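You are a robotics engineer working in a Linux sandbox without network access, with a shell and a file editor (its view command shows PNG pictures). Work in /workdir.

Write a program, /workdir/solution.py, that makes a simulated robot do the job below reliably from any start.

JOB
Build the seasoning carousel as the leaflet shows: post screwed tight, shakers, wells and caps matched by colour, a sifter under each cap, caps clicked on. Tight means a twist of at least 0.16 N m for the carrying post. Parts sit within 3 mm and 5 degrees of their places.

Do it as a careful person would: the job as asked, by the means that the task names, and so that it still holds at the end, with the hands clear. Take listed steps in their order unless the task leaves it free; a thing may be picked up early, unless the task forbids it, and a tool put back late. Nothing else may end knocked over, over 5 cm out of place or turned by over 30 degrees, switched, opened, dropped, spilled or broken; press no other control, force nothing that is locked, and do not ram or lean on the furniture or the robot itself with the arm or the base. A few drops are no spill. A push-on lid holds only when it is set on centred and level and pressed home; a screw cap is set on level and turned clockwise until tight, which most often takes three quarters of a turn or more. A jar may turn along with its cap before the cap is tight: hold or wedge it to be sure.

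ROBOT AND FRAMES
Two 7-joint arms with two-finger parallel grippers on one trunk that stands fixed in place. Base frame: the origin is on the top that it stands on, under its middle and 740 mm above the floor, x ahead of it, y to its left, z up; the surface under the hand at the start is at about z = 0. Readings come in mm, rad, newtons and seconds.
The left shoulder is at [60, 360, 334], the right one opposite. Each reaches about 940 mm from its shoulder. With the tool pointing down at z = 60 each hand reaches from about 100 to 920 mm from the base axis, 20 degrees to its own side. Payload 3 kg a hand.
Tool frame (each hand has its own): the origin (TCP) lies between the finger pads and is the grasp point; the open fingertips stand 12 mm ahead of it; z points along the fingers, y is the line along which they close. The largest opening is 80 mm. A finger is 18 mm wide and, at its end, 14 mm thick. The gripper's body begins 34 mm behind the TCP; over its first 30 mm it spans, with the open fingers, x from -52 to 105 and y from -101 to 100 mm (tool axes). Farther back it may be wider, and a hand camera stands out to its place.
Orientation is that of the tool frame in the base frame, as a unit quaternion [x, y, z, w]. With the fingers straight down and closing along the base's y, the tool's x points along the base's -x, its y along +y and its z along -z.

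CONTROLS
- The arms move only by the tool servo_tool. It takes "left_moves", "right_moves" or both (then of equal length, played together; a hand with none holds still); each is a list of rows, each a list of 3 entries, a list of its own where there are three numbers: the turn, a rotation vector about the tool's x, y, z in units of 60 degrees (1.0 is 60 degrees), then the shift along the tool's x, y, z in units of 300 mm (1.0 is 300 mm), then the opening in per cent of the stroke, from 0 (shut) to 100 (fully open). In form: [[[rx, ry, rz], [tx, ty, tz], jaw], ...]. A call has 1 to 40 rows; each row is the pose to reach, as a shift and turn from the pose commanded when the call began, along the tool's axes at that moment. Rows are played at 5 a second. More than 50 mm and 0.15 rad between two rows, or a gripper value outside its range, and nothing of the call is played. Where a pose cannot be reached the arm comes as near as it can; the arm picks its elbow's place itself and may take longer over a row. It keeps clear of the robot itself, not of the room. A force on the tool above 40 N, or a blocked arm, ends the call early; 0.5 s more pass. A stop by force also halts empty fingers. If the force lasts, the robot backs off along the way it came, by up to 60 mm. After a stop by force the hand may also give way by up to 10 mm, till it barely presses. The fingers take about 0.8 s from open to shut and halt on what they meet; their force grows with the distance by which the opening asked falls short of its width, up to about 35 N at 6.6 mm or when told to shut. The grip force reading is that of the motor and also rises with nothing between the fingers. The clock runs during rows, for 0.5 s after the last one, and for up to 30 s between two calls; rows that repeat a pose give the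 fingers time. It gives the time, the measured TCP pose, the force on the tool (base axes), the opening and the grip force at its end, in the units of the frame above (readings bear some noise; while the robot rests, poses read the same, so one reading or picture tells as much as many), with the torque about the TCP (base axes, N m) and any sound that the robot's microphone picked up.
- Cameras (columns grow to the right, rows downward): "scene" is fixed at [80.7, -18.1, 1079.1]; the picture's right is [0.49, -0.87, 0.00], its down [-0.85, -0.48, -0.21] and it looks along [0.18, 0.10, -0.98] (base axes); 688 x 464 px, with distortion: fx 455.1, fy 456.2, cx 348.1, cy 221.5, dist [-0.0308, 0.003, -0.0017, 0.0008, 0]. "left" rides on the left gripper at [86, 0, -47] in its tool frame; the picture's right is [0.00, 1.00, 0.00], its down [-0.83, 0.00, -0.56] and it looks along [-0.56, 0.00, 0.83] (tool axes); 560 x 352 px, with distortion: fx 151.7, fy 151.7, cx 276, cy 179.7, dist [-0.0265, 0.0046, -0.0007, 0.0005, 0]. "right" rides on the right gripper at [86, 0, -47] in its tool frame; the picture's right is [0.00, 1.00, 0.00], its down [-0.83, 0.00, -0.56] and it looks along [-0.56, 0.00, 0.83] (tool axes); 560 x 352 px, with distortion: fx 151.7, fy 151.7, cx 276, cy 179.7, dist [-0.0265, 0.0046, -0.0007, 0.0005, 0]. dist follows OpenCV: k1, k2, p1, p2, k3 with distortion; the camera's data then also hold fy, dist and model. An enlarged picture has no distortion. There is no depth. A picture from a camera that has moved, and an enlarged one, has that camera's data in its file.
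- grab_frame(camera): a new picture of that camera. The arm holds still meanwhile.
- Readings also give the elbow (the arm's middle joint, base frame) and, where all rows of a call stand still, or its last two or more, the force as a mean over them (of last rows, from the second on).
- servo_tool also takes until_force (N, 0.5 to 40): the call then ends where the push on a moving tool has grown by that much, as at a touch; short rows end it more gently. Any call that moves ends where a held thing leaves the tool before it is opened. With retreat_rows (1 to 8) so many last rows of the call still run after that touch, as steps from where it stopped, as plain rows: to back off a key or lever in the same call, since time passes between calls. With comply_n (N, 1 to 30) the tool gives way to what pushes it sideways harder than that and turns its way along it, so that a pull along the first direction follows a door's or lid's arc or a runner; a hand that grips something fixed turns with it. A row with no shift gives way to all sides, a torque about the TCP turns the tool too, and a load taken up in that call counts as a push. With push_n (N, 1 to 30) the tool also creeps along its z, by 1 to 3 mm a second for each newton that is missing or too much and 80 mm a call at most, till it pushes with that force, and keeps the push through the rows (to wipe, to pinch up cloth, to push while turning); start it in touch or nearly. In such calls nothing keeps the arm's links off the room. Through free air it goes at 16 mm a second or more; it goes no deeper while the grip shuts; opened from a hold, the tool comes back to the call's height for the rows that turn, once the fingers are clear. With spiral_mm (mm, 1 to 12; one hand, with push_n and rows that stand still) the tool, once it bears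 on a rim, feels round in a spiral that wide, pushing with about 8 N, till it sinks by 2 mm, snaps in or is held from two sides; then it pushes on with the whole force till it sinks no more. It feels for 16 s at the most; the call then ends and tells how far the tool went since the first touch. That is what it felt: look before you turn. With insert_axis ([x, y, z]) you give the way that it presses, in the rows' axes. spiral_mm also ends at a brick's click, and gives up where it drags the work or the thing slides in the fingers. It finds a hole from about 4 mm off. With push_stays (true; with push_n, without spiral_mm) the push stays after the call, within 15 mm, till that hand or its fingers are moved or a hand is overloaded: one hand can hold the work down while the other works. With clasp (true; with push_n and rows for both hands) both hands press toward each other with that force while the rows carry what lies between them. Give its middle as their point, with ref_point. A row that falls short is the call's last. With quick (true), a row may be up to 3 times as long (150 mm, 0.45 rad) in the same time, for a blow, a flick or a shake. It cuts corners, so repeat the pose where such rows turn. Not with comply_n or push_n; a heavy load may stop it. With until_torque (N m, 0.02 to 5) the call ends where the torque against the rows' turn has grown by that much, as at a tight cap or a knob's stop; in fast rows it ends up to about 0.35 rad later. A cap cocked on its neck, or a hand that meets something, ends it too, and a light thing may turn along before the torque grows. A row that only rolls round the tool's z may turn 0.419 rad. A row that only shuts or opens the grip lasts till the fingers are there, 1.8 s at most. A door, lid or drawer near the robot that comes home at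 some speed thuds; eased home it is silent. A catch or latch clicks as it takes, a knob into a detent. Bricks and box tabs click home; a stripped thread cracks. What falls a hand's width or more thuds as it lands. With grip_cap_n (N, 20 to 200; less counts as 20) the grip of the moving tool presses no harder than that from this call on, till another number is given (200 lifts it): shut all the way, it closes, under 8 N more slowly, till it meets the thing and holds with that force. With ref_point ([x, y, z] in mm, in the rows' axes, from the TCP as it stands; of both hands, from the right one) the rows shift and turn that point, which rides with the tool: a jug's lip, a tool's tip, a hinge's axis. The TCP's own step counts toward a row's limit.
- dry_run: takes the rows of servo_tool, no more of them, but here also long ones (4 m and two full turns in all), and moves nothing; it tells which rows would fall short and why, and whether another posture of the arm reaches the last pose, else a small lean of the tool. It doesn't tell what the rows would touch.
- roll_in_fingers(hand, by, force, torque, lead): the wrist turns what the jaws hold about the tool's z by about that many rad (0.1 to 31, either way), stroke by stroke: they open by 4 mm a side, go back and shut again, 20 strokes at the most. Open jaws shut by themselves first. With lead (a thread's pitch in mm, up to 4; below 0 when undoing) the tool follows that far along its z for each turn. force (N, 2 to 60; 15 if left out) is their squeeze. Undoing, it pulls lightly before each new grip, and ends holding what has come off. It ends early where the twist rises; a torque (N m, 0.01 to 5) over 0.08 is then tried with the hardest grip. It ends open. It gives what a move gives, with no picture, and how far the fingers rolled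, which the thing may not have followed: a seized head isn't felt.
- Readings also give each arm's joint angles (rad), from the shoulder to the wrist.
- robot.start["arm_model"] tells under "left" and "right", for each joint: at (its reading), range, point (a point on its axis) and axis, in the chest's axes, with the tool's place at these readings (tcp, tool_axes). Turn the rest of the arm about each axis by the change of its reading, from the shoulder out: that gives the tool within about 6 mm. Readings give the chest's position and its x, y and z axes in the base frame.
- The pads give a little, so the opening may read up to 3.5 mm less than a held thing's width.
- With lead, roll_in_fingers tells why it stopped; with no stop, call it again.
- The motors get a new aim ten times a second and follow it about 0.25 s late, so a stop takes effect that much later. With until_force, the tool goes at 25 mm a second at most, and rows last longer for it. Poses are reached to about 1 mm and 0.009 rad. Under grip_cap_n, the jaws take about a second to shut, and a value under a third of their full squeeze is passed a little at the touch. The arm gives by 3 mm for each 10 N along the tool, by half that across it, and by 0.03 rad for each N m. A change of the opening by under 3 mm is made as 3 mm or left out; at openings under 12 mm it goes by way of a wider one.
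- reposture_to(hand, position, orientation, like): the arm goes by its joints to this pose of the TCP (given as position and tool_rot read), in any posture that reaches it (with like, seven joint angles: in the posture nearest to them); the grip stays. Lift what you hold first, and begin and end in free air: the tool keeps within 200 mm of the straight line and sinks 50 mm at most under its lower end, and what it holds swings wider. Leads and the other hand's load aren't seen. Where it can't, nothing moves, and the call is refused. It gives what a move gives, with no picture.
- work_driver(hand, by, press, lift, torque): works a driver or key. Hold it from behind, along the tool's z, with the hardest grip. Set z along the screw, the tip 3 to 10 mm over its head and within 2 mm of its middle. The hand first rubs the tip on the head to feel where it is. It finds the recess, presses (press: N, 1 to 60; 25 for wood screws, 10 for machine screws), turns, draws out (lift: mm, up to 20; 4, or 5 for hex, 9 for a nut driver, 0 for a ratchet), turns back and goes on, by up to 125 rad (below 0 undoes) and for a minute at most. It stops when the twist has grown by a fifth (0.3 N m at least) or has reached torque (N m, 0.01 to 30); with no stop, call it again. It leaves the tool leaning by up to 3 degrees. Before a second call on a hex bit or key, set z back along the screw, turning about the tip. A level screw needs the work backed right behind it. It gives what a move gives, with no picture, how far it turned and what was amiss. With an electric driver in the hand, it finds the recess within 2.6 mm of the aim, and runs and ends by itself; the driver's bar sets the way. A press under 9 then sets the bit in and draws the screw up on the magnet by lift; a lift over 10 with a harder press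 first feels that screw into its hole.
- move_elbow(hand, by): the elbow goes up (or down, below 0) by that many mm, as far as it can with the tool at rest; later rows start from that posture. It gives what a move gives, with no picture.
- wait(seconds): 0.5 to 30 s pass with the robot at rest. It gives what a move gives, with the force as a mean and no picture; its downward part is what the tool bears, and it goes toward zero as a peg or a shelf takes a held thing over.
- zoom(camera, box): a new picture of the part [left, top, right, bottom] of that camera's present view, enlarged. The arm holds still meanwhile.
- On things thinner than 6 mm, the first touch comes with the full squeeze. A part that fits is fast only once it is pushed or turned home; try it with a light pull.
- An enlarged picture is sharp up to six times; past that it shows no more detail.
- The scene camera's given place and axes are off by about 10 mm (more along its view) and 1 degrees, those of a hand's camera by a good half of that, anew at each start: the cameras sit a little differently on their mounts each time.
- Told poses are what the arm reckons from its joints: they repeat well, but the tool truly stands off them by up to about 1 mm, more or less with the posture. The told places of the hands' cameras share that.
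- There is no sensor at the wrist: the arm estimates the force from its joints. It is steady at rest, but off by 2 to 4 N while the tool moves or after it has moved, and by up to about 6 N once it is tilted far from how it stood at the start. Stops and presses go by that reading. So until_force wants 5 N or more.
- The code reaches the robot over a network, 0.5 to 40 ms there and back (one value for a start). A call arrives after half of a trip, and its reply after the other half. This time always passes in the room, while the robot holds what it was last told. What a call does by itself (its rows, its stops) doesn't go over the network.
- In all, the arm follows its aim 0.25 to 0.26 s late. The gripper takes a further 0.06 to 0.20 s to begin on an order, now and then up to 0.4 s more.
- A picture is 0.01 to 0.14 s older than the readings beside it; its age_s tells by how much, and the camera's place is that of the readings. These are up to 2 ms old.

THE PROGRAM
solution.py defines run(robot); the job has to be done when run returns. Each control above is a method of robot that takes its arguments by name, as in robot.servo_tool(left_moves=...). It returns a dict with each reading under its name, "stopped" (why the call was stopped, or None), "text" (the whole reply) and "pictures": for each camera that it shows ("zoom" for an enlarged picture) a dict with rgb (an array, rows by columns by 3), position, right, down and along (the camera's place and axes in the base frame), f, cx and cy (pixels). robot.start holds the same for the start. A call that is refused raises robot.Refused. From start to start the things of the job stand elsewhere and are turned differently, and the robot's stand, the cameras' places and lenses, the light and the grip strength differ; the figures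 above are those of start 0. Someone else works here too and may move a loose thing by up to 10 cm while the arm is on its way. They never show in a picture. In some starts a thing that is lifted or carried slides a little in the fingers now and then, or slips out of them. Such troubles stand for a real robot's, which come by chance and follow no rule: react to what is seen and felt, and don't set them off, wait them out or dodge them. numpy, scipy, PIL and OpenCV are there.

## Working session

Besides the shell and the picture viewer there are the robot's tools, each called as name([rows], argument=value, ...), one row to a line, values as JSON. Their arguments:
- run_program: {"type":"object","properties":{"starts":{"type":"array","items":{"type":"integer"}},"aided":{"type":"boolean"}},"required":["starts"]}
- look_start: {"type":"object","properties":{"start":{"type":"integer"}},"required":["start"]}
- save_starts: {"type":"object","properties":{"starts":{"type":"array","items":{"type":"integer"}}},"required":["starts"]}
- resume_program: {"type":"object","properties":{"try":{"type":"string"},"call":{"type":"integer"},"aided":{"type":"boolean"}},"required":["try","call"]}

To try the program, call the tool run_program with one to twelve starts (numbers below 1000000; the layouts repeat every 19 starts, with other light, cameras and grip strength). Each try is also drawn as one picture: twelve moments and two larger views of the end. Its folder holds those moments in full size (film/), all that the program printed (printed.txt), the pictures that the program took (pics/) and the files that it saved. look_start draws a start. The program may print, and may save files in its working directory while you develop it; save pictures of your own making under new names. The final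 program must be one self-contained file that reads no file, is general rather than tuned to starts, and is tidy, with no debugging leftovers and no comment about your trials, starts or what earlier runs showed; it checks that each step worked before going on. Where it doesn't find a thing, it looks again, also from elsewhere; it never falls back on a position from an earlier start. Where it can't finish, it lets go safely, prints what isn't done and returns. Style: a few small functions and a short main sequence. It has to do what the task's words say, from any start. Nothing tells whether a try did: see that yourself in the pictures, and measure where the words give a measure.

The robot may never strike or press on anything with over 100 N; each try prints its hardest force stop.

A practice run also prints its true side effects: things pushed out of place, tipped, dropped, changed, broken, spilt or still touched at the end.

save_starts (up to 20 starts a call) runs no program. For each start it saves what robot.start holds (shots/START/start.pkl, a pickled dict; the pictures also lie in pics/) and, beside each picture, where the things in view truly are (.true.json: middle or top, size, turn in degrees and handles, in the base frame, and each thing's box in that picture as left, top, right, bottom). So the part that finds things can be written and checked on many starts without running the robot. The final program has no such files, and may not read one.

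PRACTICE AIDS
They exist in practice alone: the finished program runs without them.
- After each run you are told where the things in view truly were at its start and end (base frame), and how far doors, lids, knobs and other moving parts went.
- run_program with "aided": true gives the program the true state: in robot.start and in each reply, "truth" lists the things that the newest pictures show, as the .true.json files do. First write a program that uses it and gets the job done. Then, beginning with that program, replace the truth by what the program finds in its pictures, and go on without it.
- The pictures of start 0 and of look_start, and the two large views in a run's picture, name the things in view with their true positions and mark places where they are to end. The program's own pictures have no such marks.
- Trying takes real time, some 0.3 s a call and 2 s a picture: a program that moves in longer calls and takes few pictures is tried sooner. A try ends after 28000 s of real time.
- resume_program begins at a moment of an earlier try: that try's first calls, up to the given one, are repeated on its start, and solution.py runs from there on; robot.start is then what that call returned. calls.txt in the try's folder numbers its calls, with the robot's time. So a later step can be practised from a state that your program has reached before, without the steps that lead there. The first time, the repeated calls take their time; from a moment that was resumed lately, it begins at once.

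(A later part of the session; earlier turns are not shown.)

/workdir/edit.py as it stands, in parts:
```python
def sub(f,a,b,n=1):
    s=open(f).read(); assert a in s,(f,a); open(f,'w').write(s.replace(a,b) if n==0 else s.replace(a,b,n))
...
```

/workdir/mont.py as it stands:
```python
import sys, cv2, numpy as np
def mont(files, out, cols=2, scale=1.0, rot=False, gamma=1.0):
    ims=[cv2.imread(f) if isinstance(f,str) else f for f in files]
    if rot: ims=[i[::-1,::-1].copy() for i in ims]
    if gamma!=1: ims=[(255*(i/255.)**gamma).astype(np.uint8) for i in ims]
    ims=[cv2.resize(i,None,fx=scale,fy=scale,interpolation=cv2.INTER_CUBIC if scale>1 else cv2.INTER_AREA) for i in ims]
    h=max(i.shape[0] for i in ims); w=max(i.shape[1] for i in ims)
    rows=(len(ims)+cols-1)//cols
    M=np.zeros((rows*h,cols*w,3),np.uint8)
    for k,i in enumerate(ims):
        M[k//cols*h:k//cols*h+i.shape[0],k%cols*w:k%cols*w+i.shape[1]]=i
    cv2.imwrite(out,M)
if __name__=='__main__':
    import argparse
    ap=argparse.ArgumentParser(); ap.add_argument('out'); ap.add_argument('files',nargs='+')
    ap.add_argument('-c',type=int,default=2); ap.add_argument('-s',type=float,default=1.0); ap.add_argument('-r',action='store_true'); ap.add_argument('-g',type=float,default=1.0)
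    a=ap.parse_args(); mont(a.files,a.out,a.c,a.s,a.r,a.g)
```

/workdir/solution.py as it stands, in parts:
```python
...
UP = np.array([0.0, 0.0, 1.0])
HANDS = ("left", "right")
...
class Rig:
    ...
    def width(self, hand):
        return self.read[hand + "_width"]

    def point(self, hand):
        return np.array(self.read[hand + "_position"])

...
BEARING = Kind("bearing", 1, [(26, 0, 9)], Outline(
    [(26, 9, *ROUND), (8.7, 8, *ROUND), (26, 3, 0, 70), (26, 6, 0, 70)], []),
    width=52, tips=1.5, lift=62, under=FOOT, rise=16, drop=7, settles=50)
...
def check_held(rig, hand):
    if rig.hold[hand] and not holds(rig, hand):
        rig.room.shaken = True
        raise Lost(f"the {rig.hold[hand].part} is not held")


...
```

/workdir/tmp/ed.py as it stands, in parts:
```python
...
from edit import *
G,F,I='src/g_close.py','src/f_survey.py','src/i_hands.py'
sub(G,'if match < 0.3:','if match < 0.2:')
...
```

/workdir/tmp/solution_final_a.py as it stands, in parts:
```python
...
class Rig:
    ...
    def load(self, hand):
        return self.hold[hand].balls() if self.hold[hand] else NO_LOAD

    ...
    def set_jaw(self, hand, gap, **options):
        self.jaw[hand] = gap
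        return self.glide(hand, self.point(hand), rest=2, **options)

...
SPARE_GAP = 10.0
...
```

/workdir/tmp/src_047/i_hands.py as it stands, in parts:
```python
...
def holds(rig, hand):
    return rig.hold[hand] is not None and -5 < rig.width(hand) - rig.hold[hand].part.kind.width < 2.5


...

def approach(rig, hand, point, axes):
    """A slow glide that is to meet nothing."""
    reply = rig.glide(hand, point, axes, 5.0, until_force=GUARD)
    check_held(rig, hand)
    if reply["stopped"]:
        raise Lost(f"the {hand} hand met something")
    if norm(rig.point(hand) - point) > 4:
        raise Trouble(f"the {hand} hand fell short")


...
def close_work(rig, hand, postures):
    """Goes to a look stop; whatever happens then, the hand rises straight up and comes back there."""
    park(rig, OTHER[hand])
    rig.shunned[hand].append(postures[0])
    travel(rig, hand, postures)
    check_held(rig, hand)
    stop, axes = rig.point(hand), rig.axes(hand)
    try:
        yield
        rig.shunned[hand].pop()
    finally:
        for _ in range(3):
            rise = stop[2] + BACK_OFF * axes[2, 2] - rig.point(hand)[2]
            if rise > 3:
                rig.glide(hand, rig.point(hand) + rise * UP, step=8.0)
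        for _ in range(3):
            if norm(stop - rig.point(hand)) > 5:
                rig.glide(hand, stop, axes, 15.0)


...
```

```bash
cd /workdir && python - <<'P'
from edit import sub
sub('src/i_hands.py','''def approach(rig, hand, point, axes):''','''def loosen(rig, hand):
    """Fingers that have lost their part open, so as to carry nothing else away."""
    if rig.hold[hand] and rig.jaw[hand] == 0 and not holds(rig, hand):
        rig.set_jaw(hand, rig.hold[hand].part.kind.width + SPARE_GAP)


def approach(rig, hand, point, axes):''')
sub('src/i_hands.py','''        for _ in range(3):
            rise = stop[2]''','''        for _ in range(3):
            loosen(rig, hand)
            rise = stop[2]''')
P
diff tmp/src_047/i_hands.py src/i_hands.py; grep -n "robot.start" src/*.py; cat build.sh; cat mkfall.sh | head -30
python - <<'P'
import glob,json,numpy as np
for s in range(1008,1020):
    ev=[];last=-99
    for f in sorted(glob.glob('runs/048_start%d/pics/*_zoom.json'%s)):
        d=json.load(open(f)); n=int(f.split('/')[-1][:3])
        if abs(d['position'][2]-430)<4 and abs(d['along'][2]+.977)<.01:
            if n-last>12: ev.append(n)
            last=n
    print(s,'surveys begin at pictures',ev)
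P
```

```text
18a19,24
> def loosen(rig, hand):
>     """Fingers that have lost their part open, so as to carry nothing else away."""
>     if rig.hold[hand] and rig.jaw[hand] == 0 and not holds(rig, hand):
>         rig.set_jaw(hand, rig.hold[hand].part.kind.width + SPARE_GAP)
> 
> 
41a48
>             loosen(rig, hand)
src/c_rig.py:15:        self.robot, self.read, self.room = robot, dict(robot.start), Room()
src/c_rig.py:19:        self.lens = {hand: self.lens_of(hand, robot.start["pictures"][hand]) for hand in HANDS}
#!/bin/sh
cd /workdir
if [ "$1" = final ]; then cat src/[a-z]_*.py > solution.py
else
  cat src/[a-y]_*.py exphead.py > solution.py
  if [ -n "$1" ]; then python -c "
import base64,pickle
b=open('$1','rb').read(); print('import base64; RESUME = pickle.loads(base64.b64decode(%r))' % base64.b64encode(b))" >> solution.py
  python -c "import pickle; print('resume at call', pickle.load(open('$1','rb'))['calls'])"
  else echo "RESUME = None" >> solution.py; fi
  cat ${EXP:-exp.py} >> solution.py
fi
python -m py_compile solution.py
#!/bin/sh
(echo "SEED=0; LAST=18; MOMENTS=['way','way','way','stop','there','over','up']; CHANCE=dict.fromkeys('bearing turntable post shaker sifter cap'.split(), 0.3)"; echo "$1"; cat exp_fall_body.py) > exp_fall.py; EXP=exp_fall.py ./build.sh $2
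1008 surveys begin at pictures [4, 108, 247]
1009 surveys begin at pictures [4, 109, 172, 680]
1010 surveys begin at pictures [6, 111]
1011 surveys begin at pictures [6, 110]
1012 surveys begin at pictures [6, 112]
1013 surveys begin at pictures [6, 113, 231]
1014 surveys begin at pictures [6, 113]
1015 surveys begin at pictures [6, 109, 156]
1016 surveys begin at pictures [6, 111]
1017 surveys begin at pictures [7, 111, 145, 807]
1018 surveys begin at pictures [6, 112, 140]
1019 surveys begin at pictures [6, 112, 149, 282]
```

```bash
cd /workdir && ./build.sh final && cp solution.py tmp/solution_final_b.py && cat >> solution.py <<'P'


_run, _lower, _state = run, lower, {"done": False}
STEPS = STEPS[:2]


def lower(rig, hand, base, beyond=4.0):
    if rig.hold[hand].part.kind is BEARING and not _state["done"]:
        _state["done"] = True
        _lower(rig, hand, base + 16 * UP, 0.0)
        rig.set_jaw(hand, 62)
        rig.set_jaw(hand, 0)
        print("dropped; width", rig.width(hand), "at", rig.point(hand))
        check_held(rig, hand)
    return _lower(rig, hand, base, beyond)


class Proxy:
    def __init__(self, robot):
        self._robot = robot
        self.start = dict(robot.start)
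        self.start["pictures"] = {h: robot.grab_frame(camera=h)["pictures"][h] for h in HANDS}

    def __getattr__(self, name):
        return getattr(self._robot, name)


def run(robot):
    _run(Proxy(robot))
P
python - <<'P'
import glob,json,cv2,numpy as np
from mont import mont
ims=[]
for s,n in [(1008,247),(1009,172),(1009,680),(1013,231),(1017,145),(1017,807),(1018,140),(1019,149),(1019,282)]:
    fs=sorted(glob.glob('runs/048_start%d/pics/*_zoom.png'%s))
    k=[int(f.split('/')[-1][:3]) for f in fs].index(n)
    for f in fs[k-2:k+3]:
        im=cv2.imread(f); cv2.putText(im,'%d %s'%(s,f.split('/')[-1][:3]),(5,30),0,1,(0,255,255),2); ims.append(im)
mont(ims,'tmp/m.png',5,0.6)
P
```

```text
(no output)
```

resume_program(try="048_start1015", call=1)

```text
start 1015: the program ran to its end; ended at 433 s after 256 calls; force stops 0; side effects: none; picture: runs/052_start1015/film.png
truly, at the start (base frame, mm): thrust bearing middle [314.0, -239.0, 5.0], turned -55.0 degrees; turntable middle [380.0, -25.0, 15.0], turned -70.0 degrees; salt shaker middle [401.0, 504.0, 34.0], turned -118.0 degrees; sugar shaker middle [311.0, 665.0, 34.0], turned -95.0 degrees; sifter middle [322.0, 348.0, 8.0], turned -124.0 degrees; chilli shaker middle [432.0, 294.0, 34.0], turned -89.0 degrees; sifter middle [192.0, 461.0, 8.0], turned -89.0 degrees; pepper shaker middle [287.0, 590.0, 34.0], turned -85.0 degrees; sifter middle [217.0, 530.0, 8.0], turned -101.0 degrees; cumin shaker middle [318.0, 440.0, 34.0], turned -111.0 degrees; sifter middle [131.0, 558.0, 8.0], turned -121.0 degrees; carrying post middle [459.0, -207.0, 54.0], turned -88.0 degrees; shaker cap middle [138.0, 132.0, 11.0], turned -109.0 degrees; shaker cap middle [159.0, 48.0,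 11.0], turned -73.0 degrees; shaker cap middle [124.0, -211.0, 11.0], turned -78.0 degrees; shaker cap middle [182.0, -77.0, 11.0], turned -85.0 degrees
truly, at the end (base frame, mm): turntable middle [300.0, 190.0, 40.0], turned -71.0 degrees; salt shaker middle [401.0, 504.0, 34.0], turned -118.0 degrees; sifter middle [300.0, -187.0, 8.0], turned 37.0 degrees; sugar shaker middle [311.0, 665.0, 34.0], turned -95.0 degrees; sifter middle [322.0, 348.0, 8.0], turned -124.0 degrees; chilli shaker middle [432.0, 294.0, 34.0], turned -89.0 degrees; sifter middle [192.0, 461.0, 8.0], turned -89.0 degrees; pepper shaker middle [287.0, 590.0, 34.0], turned -85.0 degrees; sifter middle [217.0, 530.0, 8.0], turned -101.0 degrees; cumin shaker middle [318.0, 440.0, 34.0], turned -111.0 degrees; sifter middle [131.0, 558.0, 8.0], turned -121.0 degrees; carrying post middle [459.0, -207.0, 54.0], turned -88.0 degrees; shaker cap middle [104.0, -80.0, 11.0], turned -83.0 degrees; shaker cap middle [138.0, 132.0, 11.0], turned -109.0 degrees; shaker cap middle [159.0, 48.0, 11.0], turned -73.0 degrees; shaker cap middle [124.0, -211.0, 11.0], turned -78.0 degrees
dropped; width 15.6 at [300.3 189.7  54.8]
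The carousel is built.
```

```bash
cd /workdir && cp tmp/solution_final_b.py solution.py
```

```text
(no output)
```

View /workdir/tmp/m.png

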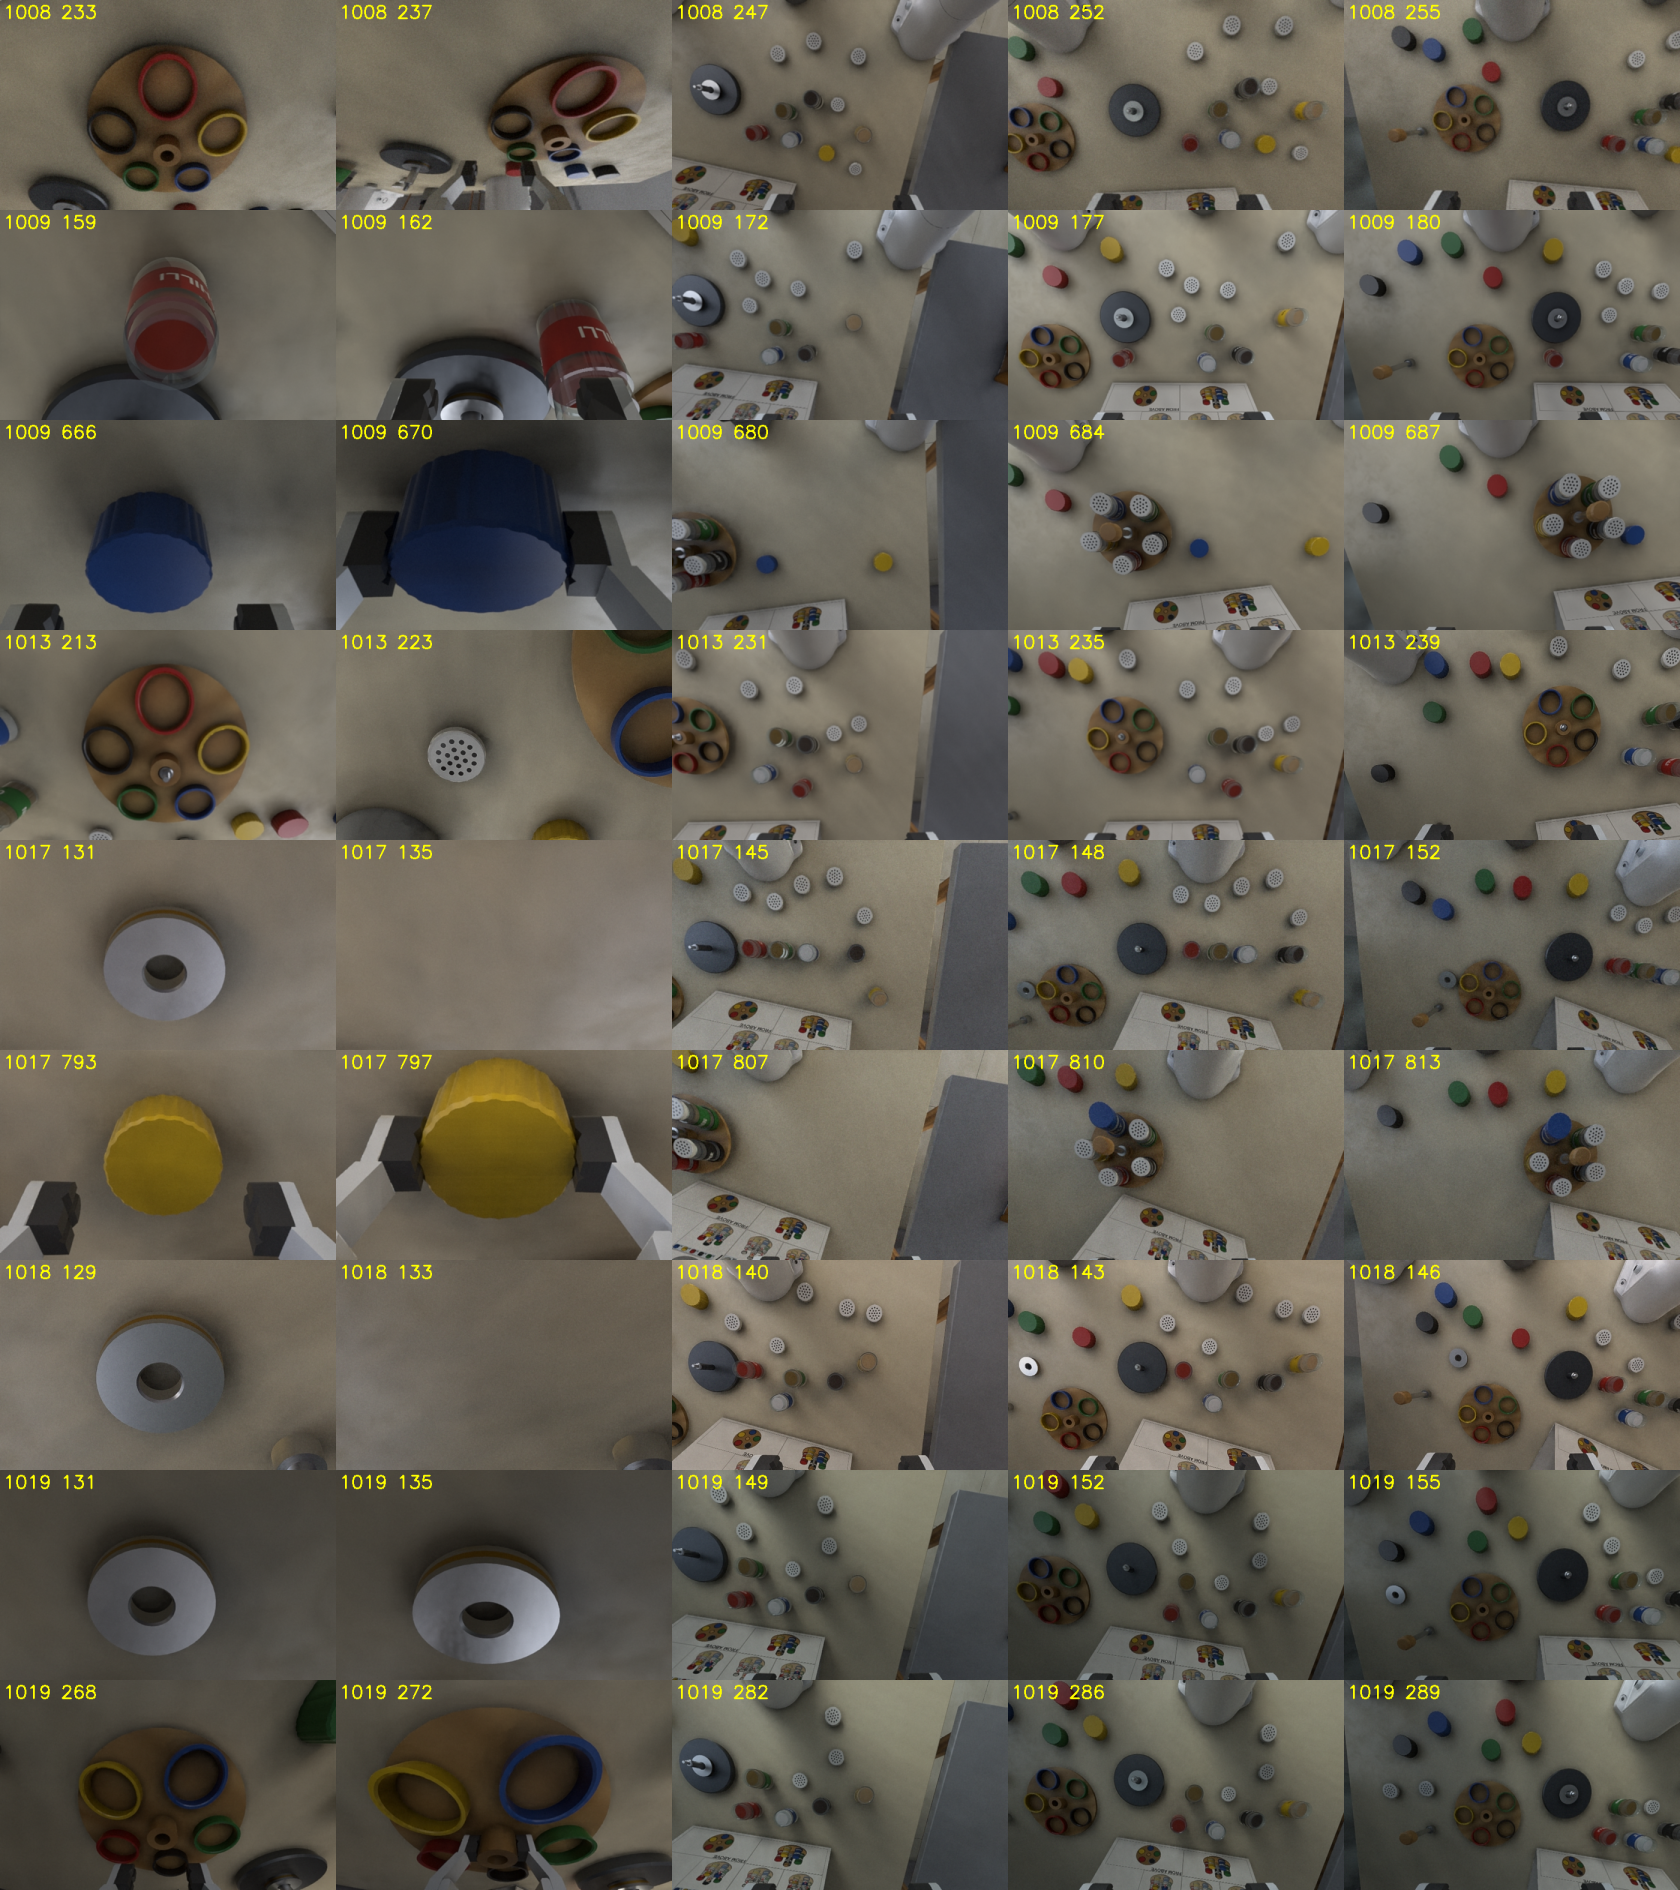

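```bash
cd /workdir && ./build.sh final && cmp solution.py tmp/solution_final_b.py && diff tmp/solution_final_a.py solution.py; python tmp/lint.py; tail -16 solution.py; python -c "print([(s,s%19) for s in range(1020,1032)])"
```

```text
1341a1342,1347
> def loosen(rig, hand):
>     """Fingers that have lost their part open, so as to carry nothing else away."""
>     if rig.hold[hand] and rig.jaw[hand] == 0 and not holds(rig, hand):
>         rig.set_jaw(hand, rig.hold[hand].part.kind.width + SPARE_GAP)
> 
> 
1364a1371
>             loosen(rig, hand)
unused const _
long function postures 29
long function fit_outlines 27
1971 lines
        with suppress(Trouble):
            persist(3, action, rig, hand)


def run(robot):
    rig, steps = Rig(robot), list(STEPS)
    try:
        persist(3, get_ready, rig)
        while steps:
            persist(10, fit_part, rig, *steps[0])
            del steps[0]
        print("The carousel is built.")
    except Trouble as trouble:
        print(f"Stopped: {trouble}. Not fitted:", ", ".join(f"{colour} {kind.name}".strip() for kind, colour in steps))
    finally:
        stand_clear(rig)
[(1020, 13), (1021, 14), (1022, 15), (1023, 16), (1024, 17), (1025, 18), (1026, 0), (1027, 1), (1028, 2), (1029, 3), (1030, 4), (1031, 5)]
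```

run_program(starts=[1020,1021,1022,1023,1024,1025,1026,1027,1028,1029,1030,1031])

```text
start 1020: the program ran to its end; ended at 1282 s after 791 calls; force stops 0; side effects: none; picture: runs/053_start1020/film.png
truly, at the start (base frame, mm): thrust bearing middle [301.0, -637.0, 5.0], turned -111.0 degrees; turntable middle [380.0, -425.0, 15.0], turned -70.0 degrees; salt shaker middle [332.0, 85.0, 34.0], turned -96.0 degrees; sifter middle [196.0, -93.0, 8.0], turned -77.0 degrees; sugar shaker middle [323.0, 256.0, 34.0], turned -72.0 degrees; sifter middle [98.0, -47.0, 8.0], turned -55.0 degrees; chilli shaker middle [297.0, -97.0, 34.0], turned -102.0 degrees; sifter middle [109.0, 37.0, 8.0], turned -51.0 degrees; pepper shaker middle [343.0, 172.0, 34.0], turned -117.0 degrees; sifter middle [258.0, 80.0, 8.0], turned -122.0 degrees; cumin shaker middle [368.0, 10.0, 34.0], turned -78.0 degrees; sifter middle [112.0, 137.0, 8.0], turned -77.0 degrees; carrying post middle [435.0, -625.0, 54.0], turned -109.0 degrees; shaker cap middle [168.0, -693.0, 11.0], turned -120.0 degrees; leaflet middle [518.0, -30.0, 133.0], turned -87.0 degrees; carousel foot middle [300.0, -210.0, 34.0], turned -90.0 degrees
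truly, at the end (base frame, mm): turntable middle [300.0, -211.0, 40.0], turned -20.0 degrees; salt shaker middle [278.0, -274.0, 67.0], turned -123.0 degrees; sugar shaker middle [354.0, -252.0, 67.0], turned -10.0 degrees; chilli shaker middle [356.0, -173.0, 67.0], turned 11.0 degrees; pepper shaker middle [282.0, -145.0, 67.0], turned 70.0 degrees; cumin shaker middle [233.0, -207.0, 67.0], turned -68.0 degrees; carrying post middle [300.0, -210.0, 110.0], turned -92.0 degrees; shaker cap middle [278.0, -274.0, 101.0], turned -89.0 degrees; shaker cap middle [354.0, -252.0, 101.0], turned 91.0 degrees; shaker cap middle [356.0, -173.0, 101.0], turned 10.0 degrees; shaker cap middle [282.0, -145.0, 101.0], turned -23.0 degrees; shaker cap middle [233.0, -207.0, 101.0], turned 25.0 degrees
The carousel is built.

start 1021: the program ran to its end; ended at 1105 s after 647 calls; force stops 0; side effects: none; picture: runs/053_start1021/film.png
truly, at the start (base frame, mm): thrust bearing middle [322.0, -300.0, 5.0], turned -92.0 degrees; turntable middle [392.0, -127.0, 15.0], turned -74.0 degrees; salt shaker middle [419.0, 314.0, 34.0], turned -125.0 degrees; sifter middle [181.0, 154.0, 8.0], turned -63.0 degrees; sugar shaker middle [423.0, 397.0, 34.0], turned -129.0 degrees; sifter middle [169.0, 220.0, 8.0], turned -90.0 degrees; chilli shaker middle [430.0, 216.0, 34.0], turned -68.0 degrees; sifter middle [153.0, 283.0, 8.0], turned -89.0 degrees; pepper shaker middle [407.0, 479.0, 34.0], turned -103.0 degrees; sifter middle [332.0, 465.0, 8.0], turned -94.0 degrees; cumin shaker middle [337.0, 326.0, 34.0], turned -96.0 degrees; sifter middle [304.0, 556.0, 8.0], turned -90.0 degrees; carrying post middle [395.0, -336.0, 54.0], turned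 -93.0 degrees; shaker cap middle [122.0, -200.0, 11.0], turned -96.0 degrees; shaker cap middle [207.0, -29.0, 11.0], turned -88.0 degrees; shaker cap middle [135.0, -99.0, 11.0], turned -73.0 degrees
truly, at the end (base frame, mm): turntable middle [300.0, 90.0, 40.0], turned -37.0 degrees; salt shaker middle [419.0, 314.0, 34.0], turned -125.0 degrees; sifter middle [480.0, -285.0, 8.0], turned -145.0 degrees; sugar shaker middle [423.0, 397.0, 34.0], turned -129.0 degrees; sifter middle [169.0, 220.0, 8.0], turned -90.0 degrees; chilli shaker middle [430.0, 216.0, 34.0], turned -68.0 degrees; sifter middle [501.0, 536.0, 8.0], turned 68.0 degrees; pepper shaker middle [407.0, 479.0, 34.0], turned -103.0 degrees; sifter middle [332.0, 465.0, 8.0], turned -94.0 degrees; cumin shaker middle [337.0, 326.0, 34.0], turned -96.0 degrees; sifter middle [304.0, 556.0, 8.0], turned -90.0 degrees; carrying post middle [147.0, 51.0, 14.0], turned 154.0 degrees; shaker cap middle [122.0, -200.0, 11.0], turned -96.0 degrees; shaker cap middle [207.0, -29.0, 11.0], turned -88.0 degrees; shaker cap middle [135.0, -99.0, 11.0], turned -73.0 degrees; shaker cap middle [290.0, -401.0, 11.0], turned -92.0 degrees
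Stopped: no post was found. Not fitted: post, blue shaker, yellow shaker, red shaker, black shaker, green shaker, blue sifter, yellow sifter, red sifter, black sifter, green sifter, blue cap, yellow cap, red cap, black cap, green cap

start 1022: the program ran to its end; ended at 1222 s after 746 calls; force stops 0; side effects: none; picture: runs/053_start1022/film.png
truly, at the start (base frame, mm): thrust bearing middle [304.0, -514.0, 5.0], turned -74.0 degrees; turntable middle [399.0, -336.0, 15.0], turned -78.0 degrees; salt shaker middle [410.0, 156.0, 34.0], turned -79.0 degrees; sifter middle [136.0, -85.0, 8.0], turned -99.0 degrees; sugar shaker middle [336.0, 369.0, 34.0], turned -84.0 degrees; sifter middle [117.0, 75.0, 8.0], turned -79.0 degrees; chilli shaker middle [394.0, 28.0, 34.0], turned -75.0 degrees; sifter middle [342.0, 153.0, 8.0], turned -102.0 degrees; pepper shaker middle [329.0, 226.0, 34.0], turned -64.0 degrees; sifter middle [145.0, 234.0, 8.0], turned -120.0 degrees; cumin shaker middle [313.0, 61.0, 34.0], turned -76.0 degrees; sifter middle [175.0, 317.0, 8.0], turned -99.0 degrees; carrying post middle [397.0, -534.0, 54.0], turned -81.0 degrees; shaker cap middle [108.0, -478.0, 11.0], turned -100.0 degrees; shaker cap middle [165.0, -227.0, 11.0], turned -111.0 degrees; shaker cap middle [236.0, -315.0, 11.0], turned -91.0 degrees
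truly, at the end (base frame, mm): turntable middle [296.0, -112.0, 40.0], turned -24.0 degrees; salt shaker middle [269.0, -173.0, 67.0], turned -154.0 degrees; sugar shaker middle [346.0, -158.0, 67.0], turned -74.0 degrees; chilli shaker middle [355.0, -79.0, 67.0], turned -120.0 degrees; pepper shaker middle [283.0, -46.0, 67.0], turned 117.0 degrees; cumin shaker middle [230.0, -104.0, 67.0], turned -54.0 degrees; carrying post middle [296.0, -112.0, 110.0], turned -29.0 degrees; shaker cap middle [269.0, -173.0, 101.0], turned 132.0 degrees; shaker cap middle [346.0, -158.0, 101.0], turned -13.0 degrees; shaker cap middle [355.0, -79.0, 101.0], turned -91.0 degrees; shaker cap middle [283.0, -46.0, 101.0], turned 8.0 degrees; shaker cap middle [230.0, -104.0, 101.0], turned -15.0 degrees
The carousel is built.

start 1023: the program ran to its end; ended at 1264 s after 764 calls; force stops 0; side effects: none; picture: runs/053_start1023/film.png
truly, at the start (base frame, mm): thrust bearing middle [328.0, -225.0, 5.0], turned -100.0 degrees; turntable middle [435.0, -26.0, 15.0], turned -69.0 degrees; salt shaker middle [346.0, 479.0, 34.0], turned -82.0 degrees; sifter middle [143.0, 228.0, 8.0], turned -112.0 degrees; sugar shaker middle [387.0, 575.0, 34.0], turned -105.0 degrees; sifter middle [231.0, 305.0, 8.0], turned -111.0 degrees; chilli shaker middle [390.0, 327.0, 34.0], turned -69.0 degrees; sifter middle [169.0, 465.0, 8.0], turned -80.0 degrees; pepper shaker middle [312.0, 579.0, 34.0], turned -105.0 degrees; sifter middle [276.0, 481.0, 8.0], turned -73.0 degrees; cumin shaker middle [293.0, 384.0, 34.0], turned -115.0 degrees; sifter middle [142.0, 625.0, 8.0], turned -105.0 degrees; carrying post middle [419.0, -239.0, 54.0], turned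 -107.0 degrees; shaker cap middle [144.0, -195.0, 11.0], turned -95.0 degrees; shaker cap middle [182.0, 155.0, 11.0], turned -77.0 degrees; shaker cap middle [186.0, 42.0, 11.0], turned -73.0 degrees
truly, at the end (base frame, mm): turntable middle [300.0, 190.0, 40.0], turned -23.0 degrees; salt shaker middle [274.0, 127.0, 67.0], turned -172.0 degrees; sugar shaker middle [352.0, 146.0, 67.0], turned -126.0 degrees; chilli shaker middle [359.0, 224.0, 67.0], turned -83.0 degrees; pepper shaker middle [285.0, 255.0, 67.0], turned 151.0 degrees; cumin shaker middle [233.0, 195.0, 67.0], turned -166.0 degrees; carrying post middle [300.0, 190.0, 110.0], turned 123.0 degrees; shaker cap middle [274.0, 127.0, 101.0], turned -163.0 degrees; shaker cap middle [352.0, 146.0, 101.0], turned -40.0 degrees; shaker cap middle [359.0, 224.0, 101.0], turned -149.0 degrees; shaker cap middle [285.0, 255.0, 101.0], turned -42.0 degrees; shaker cap middle [233.0, 195.0, 101.0], turned 74.0 degrees
The carousel is built.

start 1024: the program ran to its end; ended at 1283 s after 790 calls; force stops 0; side effects: none; picture: runs/053_start1024/film.png
truly, at the start (base frame, mm): thrust bearing middle [333.0, -511.0, 5.0], turned -84.0 degrees; turntable middle [390.0, -329.0, 15.0], turned -68.0 degrees; salt shaker middle [391.0, 163.0, 34.0], turned -76.0 degrees; sifter middle [183.0, -51.0, 8.0], turned -75.0 degrees; sugar shaker middle [387.0, 359.0, 34.0], turned -89.0 degrees; sifter middle [100.0, 59.0, 8.0], turned -109.0 degrees; chilli shaker middle [445.0, -93.0, 34.0], turned -87.0 degrees; sifter middle [168.0, 120.0, 8.0], turned -79.0 degrees; pepper shaker middle [433.0, 268.0, 34.0], turned -67.0 degrees; sifter middle [241.0, 144.0, 8.0],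 turned -112.0 degrees; cumin shaker middle [383.0, 24.0, 34.0], turned -122.0 degrees; sifter middle [205.0, 233.0, 8.0], turned -57.0 degrees; carrying post middle [416.0, -506.0, 54.0], turned -54.0 degrees; shaker cap middle [186.0, -234.0, 11.0], turned -117.0 degrees; shaker cap middle [187.0, -318.0, 11.0], turned -88.0 degrees; shaker cap middle [215.0, -411.0, 11.0], turned -93.0 degrees
truly, at the end (base frame, mm): turntable middle [300.0, -114.0, 40.0], turned -83.0 degrees; salt shaker middle [233.0, -123.0, 67.0], turned -108.0 degrees; sugar shaker middle [286.0, -180.0, 67.0], turned 116.0 degrees; chilli shaker middle [359.0, -147.0, 67.0], turned -82.0 degrees; pepper shaker middle [350.0, -69.0, 67.0], turned 40.0 degrees; cumin shaker middle [272.0, -53.0, 67.0], turned -134.0 degrees; sifter middle [271.0, -53.0, 101.0], turned 30.0 degrees; carrying post middle [300.0, -114.0, 110.0], turned -5.0 degrees; shaker cap middle [233.0, -123.0, 101.0], turned 83.0 degrees; shaker cap middle [286.0, -180.0, 101.0], turned 41.0 degrees; shaker cap middle [359.0, -147.0, 101.0], turned -126.0 degrees; shaker cap middle [350.0, -69.0, 101.0], turned -69.0 degrees; shaker cap middle [272.0, -53.0, 101.0], turned 11.0 degrees
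The carousel is built.

start 1025: the program ran to its end; ended at 1346 s after 802 calls; force stops 0; side effects: none; picture: runs/053_start1025/film.png
truly, at the start (base frame, mm): thrust bearing middle [328.0, -220.0, 5.0], turned -93.0 degrees; turntable middle [384.0, -27.0, 15.0], turned -68.0 degrees; salt shaker middle [415.0, 449.0, 34.0], turned -58.0 degrees; sifter middle [163.0, 246.0, 8.0], turned -122.0 degrees; sugar shaker middle [373.0, 635.0, 34.0], turned -56.0 degrees; sifter middle [206.0, 377.0, 8.0], turned -61.0 degrees; chilli shaker middle [331.0, 310.0, 34.0], turned -67.0 degrees; sifter middle [303.0, 379.0, 8.0], turned -89.0 degrees; pepper shaker middle [291.0, 533.0, 34.0], turned -83.0 degrees; sifter middle [141.0, 447.0, 8.0], turned -69.0 degrees; cumin shaker middle [438.0, 271.0, 34.0], turned -100.0 degrees; sifter middle [188.0, 523.0, 8.0], turned -112.0 degrees; carrying post middle [428.0, -201.0, 54.0], turned -70.0 degrees; shaker cap middle [124.0, -83.0, 11.0], turned -99.0 degrees; shaker cap middle [184.0, 164.0, 11.0], turned -84.0 degrees; shaker cap middle [214.0, 34.0, 11.0], turned -66.0 degrees
truly, at the end (base frame, mm): turntable middle [300.0, 190.0, 40.0], turned -52.0 degrees; salt shaker middle [249.0, 150.0, 67.0], turned -144.0 degrees; sugar shaker middle [322.0, 127.0, 67.0], turned -121.0 degrees; chilli shaker middle [368.0, 193.0, 67.0], turned -175.0 degrees; sifter middle [368.0, 193.0, 101.0], turned -107.0 degrees; pepper shaker middle [320.0, 255.0, 67.0], turned -36.0 degrees; cumin shaker middle [246.0, 228.0, 67.0], turned -56.0 degrees; carrying post middle [300.0, 191.0, 110.0], turned -18.0 degrees; shaker cap middle [249.0, 150.0, 101.0], turned 159.0 degrees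; shaker cap middle [322.0, 127.0, 101.0], turned -135.0 degrees; shaker cap middle [368.0, 193.0, 101.0], turned -105.0 degrees; shaker cap middle [320.0, 255.0, 101.0], turned -69.0 degrees; shaker cap middle [246.0, 228.0, 101.0], turned -43.0 degrees
The carousel is built.

start 1026: the program ran to its end; ended at 1291 s after 785 calls; force stops 0; side effects: none; picture: runs/053_start1026/film.png
truly, at the start (base frame, mm): turntable middle [380.0, -25.0, 15.0], turned -70.0 degrees; salt shaker middle [410.0, 364.0, 34.0], turned -75.0 degrees; sugar shaker middle [315.0, 650.0, 34.0], turned -108.0 degrees; sifter middle [189.0, 262.0, 8.0], turned -74.0 degrees; chilli shaker middle [294.0, 331.0, 34.0], turned -97.0 degrees; sifter middle [167.0, 460.0, 8.0], turned -95.0 degrees; pepper shaker middle [370.0, 579.0, 34.0], turned -92.0 degrees; sifter middle [300.0, 541.0, 8.0], turned -82.0 degrees; cumin shaker middle [292.0, 442.0, 34.0], turned -85.0 degrees; sifter middle [100.0, 620.0, 8.0], turned -94.0 degrees; shaker cap middle [123.0, -189.0, 11.0], turned -85.0 degrees; shaker cap middle [128.0, 101.0, 11.0], turned -90.0 degrees; shaker cap middle [132.0, -7.0, 11.0], turned -95.0 degrees; shaker cap middle [218.0, -213.0, 11.0], turned -122.0 degrees; shaker cap middle [159.0, -92.0, 11.0], turned -69.0 degrees; leaflet middle [621.0, 237.0, 133.0], turned -90.0 degrees
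truly, at the end (base frame, mm): turntable middle [300.0, 189.0, 40.0], turned -54.0 degrees; salt shaker middle [246.0, 149.0, 67.0], turned -147.0 degrees; sugar shaker middle [320.0, 126.0, 67.0], turned 142.0 degrees; chilli shaker middle [368.0, 190.0, 67.0], turned -118.0 degrees; pepper shaker middle [320.0, 254.0, 67.0], turned -166.0 degrees; sifter middle [320.0, 253.0, 101.0], turned -50.0 degrees; cumin shaker middle [246.0, 230.0, 67.0], turned 126.0 degrees; carrying post middle [300.0, 190.0, 110.0], turned 17.0 degrees; shaker cap middle [246.0, 149.0, 101.0], turned 171.0 degrees; shaker cap middle [320.0, 126.0, 101.0], turned -172.0 degrees; shaker cap middle [368.0, 190.0, 101.0], turned -156.0 degrees; shaker cap middle [320.0, 254.0, 101.0], turned -137.0 degrees; shaker cap middle [246.0, 230.0, 101.0], turned 111.0 degrees
The carousel is built.

start 1027: the program ran to its end; ended at 1241 s after 759 calls; force stops 0; side effects: none; picture: runs/053_start1027/film.png
truly, at the start (base frame, mm): thrust bearing middle [301.0, -636.0, 5.0], turned -70.0 degrees; turntable middle [380.0, -425.0, 15.0], turned -70.0 degrees; salt shaker middle [406.0, 31.0, 34.0], turned -76.0 degrees; sifter middle [300.0, -86.0, 8.0], turned -66.0 degrees; sugar shaker middle [361.0, 238.0, 34.0], turned -125.0 degrees; sifter middle [178.0, -30.0, 8.0], turned -106.0 degrees; chilli shaker middle [402.0, -73.0, 34.0], turned -110.0 degrees; sifter middle [133.0, 64.0, 8.0], turned -81.0 degrees; pepper shaker middle [286.0, 82.0, 34.0], turned -97.0 degrees; sifter middle [287.0, 151.0, 8.0], turned -94.0 degrees; cumin shaker middle [328.0, 8.0, 34.0], turned -117.0 degrees; sifter middle [152.0, 190.0, 8.0], turned -68.0 degrees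; carrying post middle [372.0, -633.0, 54.0], turned -79.0 degrees; shaker cap middle [157.0, -567.0, 11.0], turned -90.0 degrees; shaker cap middle [211.0, -417.0, 11.0], turned -114.0 degrees; shaker cap middle [130.0, -643.0, 11.0], turned -63.0 degrees
truly, at the end (base frame, mm): turntable middle [300.0, -210.0, 40.0], turned 31.0 degrees; salt shaker middle [335.0, -268.0, 67.0], turned -120.0 degrees; sugar shaker middle [366.0, -196.0, 67.0], turned -85.0 degrees; chilli shaker middle [306.0, -144.0, 67.0], turned -125.0 degrees; pepper shaker middle [238.0, -183.0, 67.0], turned 47.0 degrees; cumin shaker middle [258.0, -261.0, 67.0], turned -169.0 degrees; carrying post middle [300.0, -210.0, 110.0], turned -42.0 degrees; shaker cap middle [335.0, -268.0, 101.0], turned -97.0 degrees; shaker cap middle [366.0, -196.0, 101.0], turned -94.0 degrees; shaker cap middle [306.0, -144.0, 101.0], turned -120.0 degrees; shaker cap middle [238.0, -183.0, 101.0], turned 59.0 degrees; shaker cap middle [258.0, -261.0, 101.0], turned -72.0 degrees
The carousel is built.

start 1028: the program ran to its end; ended at 1268 s after 763 calls; force stops 0; side effects: none; picture: runs/053_start1028/film.png
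truly, at the start (base frame, mm): thrust bearing middle [334.0, -642.0, 5.0], turned -118.0 degrees; turntable middle [414.0, -427.0, 15.0], turned -72.0 degrees; salt shaker middle [421.0, 18.0, 34.0], turned -83.0 degrees; sifter middle [174.0, -93.0, 8.0], turned -81.0 degrees; sugar shaker middle [298.0, 237.0, 34.0], turned -62.0 degrees; sifter middle [215.0, -27.0, 8.0], turned -62.0 degrees; chilli shaker middle [411.0, -159.0, 34.0], turned -86.0 degrees; sifter middle [290.0, -62.0, 8.0], turned -94.0 degrees; pepper shaker middle [401.0, 117.0, 34.0], turned -76.0 degrees; sifter middle [226.0, 71.0, 8.0], turned -66.0 degrees; cumin shaker middle [340.0, 35.0, 34.0], turned -112.0 degrees; sifter middle [110.0, 213.0, 8.0], turned -63.0 degrees; carrying post middle [431.0, -642.0, 54.0], turned -120.0 degrees; shaker cap middle [134.0, -230.0, 11.0], turned -82.0 degrees; shaker cap middle [198.0, -384.0, 11.0], turned -128.0 degrees; shaker cap middle [220.0, -703.0, 11.0], turned -58.0 degrees
truly, at the end (base frame, mm): turntable middle [299.0, -209.0, 40.0], turned -33.0 degrees; salt shaker middle [264.0, -266.0, 67.0], turned 113.0 degrees; sugar shaker middle [342.0, -261.0, 67.0], turned -52.0 degrees; chilli shaker middle [363.0, -185.0, 67.0], turned -32.0 degrees; pepper shaker middle [296.0, -142.0, 67.0], turned -113.0 degrees; cumin shaker middle [233.0, -192.0, 67.0], turned -149.0 degrees; carrying post middle [299.0, -209.0, 110.0], turned -110.0 degrees; shaker cap middle [264.0, -266.0, 101.0], turned -118.0 degrees; shaker cap middle [342.0, -261.0, 101.0], turned 68.0 degrees; shaker cap middle [363.0, -185.0, 101.0], turned -99.0 degrees; shaker cap middle [296.0, -142.0, 101.0], turned -28.0 degrees; shaker cap middle [233.0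, -192.0, 101.0], turned 83.0 degrees
The carousel is built.

start 1029: the program ran to its end; ended at 1421 s after 822 calls; force stops 0; side effects: none; picture: runs/053_start1029/film.png
truly, at the start (base frame, mm): thrust bearing middle [305.0, -222.0, 5.0], turned -112.0 degrees; turntable middle [453.0, -34.0, 15.0], turned -83.0 degrees; salt shaker middle [414.0, 453.0, 34.0], turned -78.0 degrees; sifter middle [167.0, 267.0, 8.0], turned -118.0 degrees; sugar shaker middle [402.0, 667.0, 34.0], turned -61.0 degrees; sifter middle [212.0, 342.0, 8.0], turned -105.0 degrees; chilli shaker middle [370.0, 318.0, 34.0], turned -130.0 degrees; sifter middle [187.0, 464.0, 8.0], turned -100.0 degrees; pepper shaker middle [447.0, 530.0, 34.0], turned -123.0 degrees; sifter middle [133.0, 557.0, 8.0], turned -72.0 degrees; cumin shaker middle [291.0, 446.0, 34.0], turned -97.0 degrees; sifter middle [270.0, 556.0, 8.0], turned -86.0 degrees; carrying post middle [291.0, -80.0, 54.0], turned -72.0 degrees; shaker cap middle [178.0, -171.0, 11.0], turned -105.0 degrees; shaker cap middle [132.0, 192.0, 11.0], turned -66.0 degrees; shaker cap middle [258.0, 36.0, 11.0], turned -87.0 degrees
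truly, at the end (base frame, mm): turntable middle [300.0, 190.0, 40.0], turned -63.0 degrees; salt shaker middle [241.0, 161.0, 67.0], turned -123.0 degrees; sugar shaker middle [310.0, 124.0, 67.0], turned -121.0 degrees; chilli shaker middle [366.0, 180.0, 67.0], turned -144.0 degrees; pepper shaker middle [332.0, 251.0, 67.0], turned -125.0 degrees; cumin shaker middle [253.0, 239.0, 67.0], turned 97.0 degrees; carrying post middle [300.0, 191.0, 110.0], turned 152.0 degrees; shaker cap middle [241.0, 161.0, 101.0], turned 59.0 degrees; shaker cap middle [310.0, 124.0, 101.0], turned -79.0 degrees; shaker cap middle [366.0, 180.0, 101.0], turned -95.0 degrees; shaker cap middle [332.0, 251.0, 101.0], turned -45.0 degrees; shaker cap middle [253.0, 239.0, 101.0], turned 148.0 degrees
The carousel is built.

start 1030: the program ran to its end; ended at 1445 s after 853 calls; force stops 0; side effects: none; picture: runs/053_start1030/film.png
truly, at the start (base frame, mm): thrust bearing middle [309.0, -220.0, 5.0], turned -103.0 degrees; turntable middle [380.0, -25.0, 15.0], turned -70.0 degrees; salt shaker middle [351.0, 462.0, 34.0], turned -91.0 degrees; sifter middle [158.0, 218.0, 8.0], turned -106.0 degrees; sugar shaker middle [386.0, 543.0, 34.0], turned -100.0 degrees; sifter middle [206.0, 398.0, 8.0], turned -102.0 degrees; chilli shaker middle [354.0, 312.0, 34.0], turned -67.0 degrees; sifter middle [222.0, 470.0, 8.0], turned -102.0 degrees; pepper shaker middle [308.0, 579.0, 34.0], turned -102.0 degrees; sifter middle [108.0, 475.0, 8.0], turned -58.0 degrees; cumin shaker middle [366.0, 390.0, 34.0], turned -98.0 degrees; sifter middle [190.0, 589.0, 8.0], turned -63.0 degrees; carrying post middle [496.0, -189.0, 54.0], turned -122.0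 degrees; shaker cap middle [139.0, -124.0, 11.0], turned -80.0 degrees; shaker cap middle [178.0, 126.0, 11.0], turned -97.0 degrees; shaker cap middle [105.0, 64.0, 11.0], turned -84.0 degrees
truly, at the end (base frame, mm): turntable middle [300.0, 189.0, 40.0], turned -31.0 degrees; salt shaker middle [265.0, 132.0, 67.0], turned 161.0 degrees; sugar shaker middle [345.0, 138.0, 67.0], turned -144.0 degrees; chilli shaker middle [361.0, 216.0, 67.0], turned -72.0 degrees; pepper shaker middle [294.0, 256.0, 67.0], turned -24.0 degrees; cumin shaker middle [234.0, 205.0, 67.0], turned -143.0 degrees; carrying post middle [300.0, 190.0, 110.0], turned -66.0 degrees; shaker cap middle [265.0, 132.0, 101.0], turned -141.0 degrees; shaker cap middle [345.0, 138.0, 101.0], turned -31.0 degrees; shaker cap middle [361.0, 216.0, 101.0], turned -123.0 degrees; shaker cap middle [294.0, 256.0, 101.0], turned -108.0 degrees; shaker cap middle [234.0, 205.0, 101.0], turned 114.0 degrees
The carousel is built.

start 1031: the program ran to its end; ended at 1212 s after 739 calls; force stops 0; side effects: none; picture: runs/053_start1031/film.png
truly, at the start (base frame, mm): thrust bearing middle [327.0, -239.0, 5.0], turned -108.0 degrees; turntable middle [380.0, -25.0, 15.0], turned -70.0 degrees; salt shaker middle [396.0, 498.0, 34.0], turned -93.0 degrees; sifter middle [162.0, 233.0, 8.0], turned -92.0 degrees; sugar shaker middle [386.0, 609.0, 34.0], turned -86.0 degrees; sifter middle [290.0, 360.0, 8.0], turned -117.0 degrees; chilli shaker middle [380.0, 318.0, 34.0], turned -87.0 degrees; sifter middle [128.0, 448.0, 8.0], turned -80.0 degrees; pepper shaker middle [314.0, 528.0, 34.0], turned -100.0 degrees; sifter middle [235.0, 469.0, 8.0], turned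 -56.0 degrees; cumin shaker middle [428.0, 403.0, 34.0], turned -96.0 degrees; sifter middle [264.0, 636.0, 8.0], turned -102.0 degrees; carrying post middle [493.0, -201.0, 54.0], turned -92.0 degrees; shaker cap middle [110.0, -140.0, 11.0], turned -83.0 degrees; shaker cap middle [165.0, 160.0, 11.0], turned -76.0 degrees; shaker cap middle [216.0, 58.0, 11.0], turned -88.0 degrees
truly, at the end (base frame, mm): turntable middle [300.0, 189.0, 40.0], turned -31.0 degrees; salt shaker middle [266.0, 131.0, 67.0], turned -158.0 degrees; sugar shaker middle [345.0, 140.0, 67.0], turned -131.0 degrees; chilli shaker middle [362.0, 215.0, 67.0], turned -62.0 degrees; pepper shaker middle [294.0, 256.0, 67.0], turned -85.0 degrees; cumin shaker middle [234.0, 205.0, 67.0], turned -140.0 degrees; carrying post middle [300.0, 190.0, 110.0], turned 38.0 degrees; shaker cap middle [266.0, 131.0, 101.0], turned -165.0 degrees; shaker cap middle [345.0, 140.0, 101.0], turned -76.0 degrees; shaker cap middle [362.0, 215.0, 101.0], turned -112.0 degrees; shaker cap middle [294.0, 256.0, 101.0], turned -112.0 degrees; shaker cap middle [234.0, 205.0, 101.0], turned 62.0 degrees
The carousel is built.
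```

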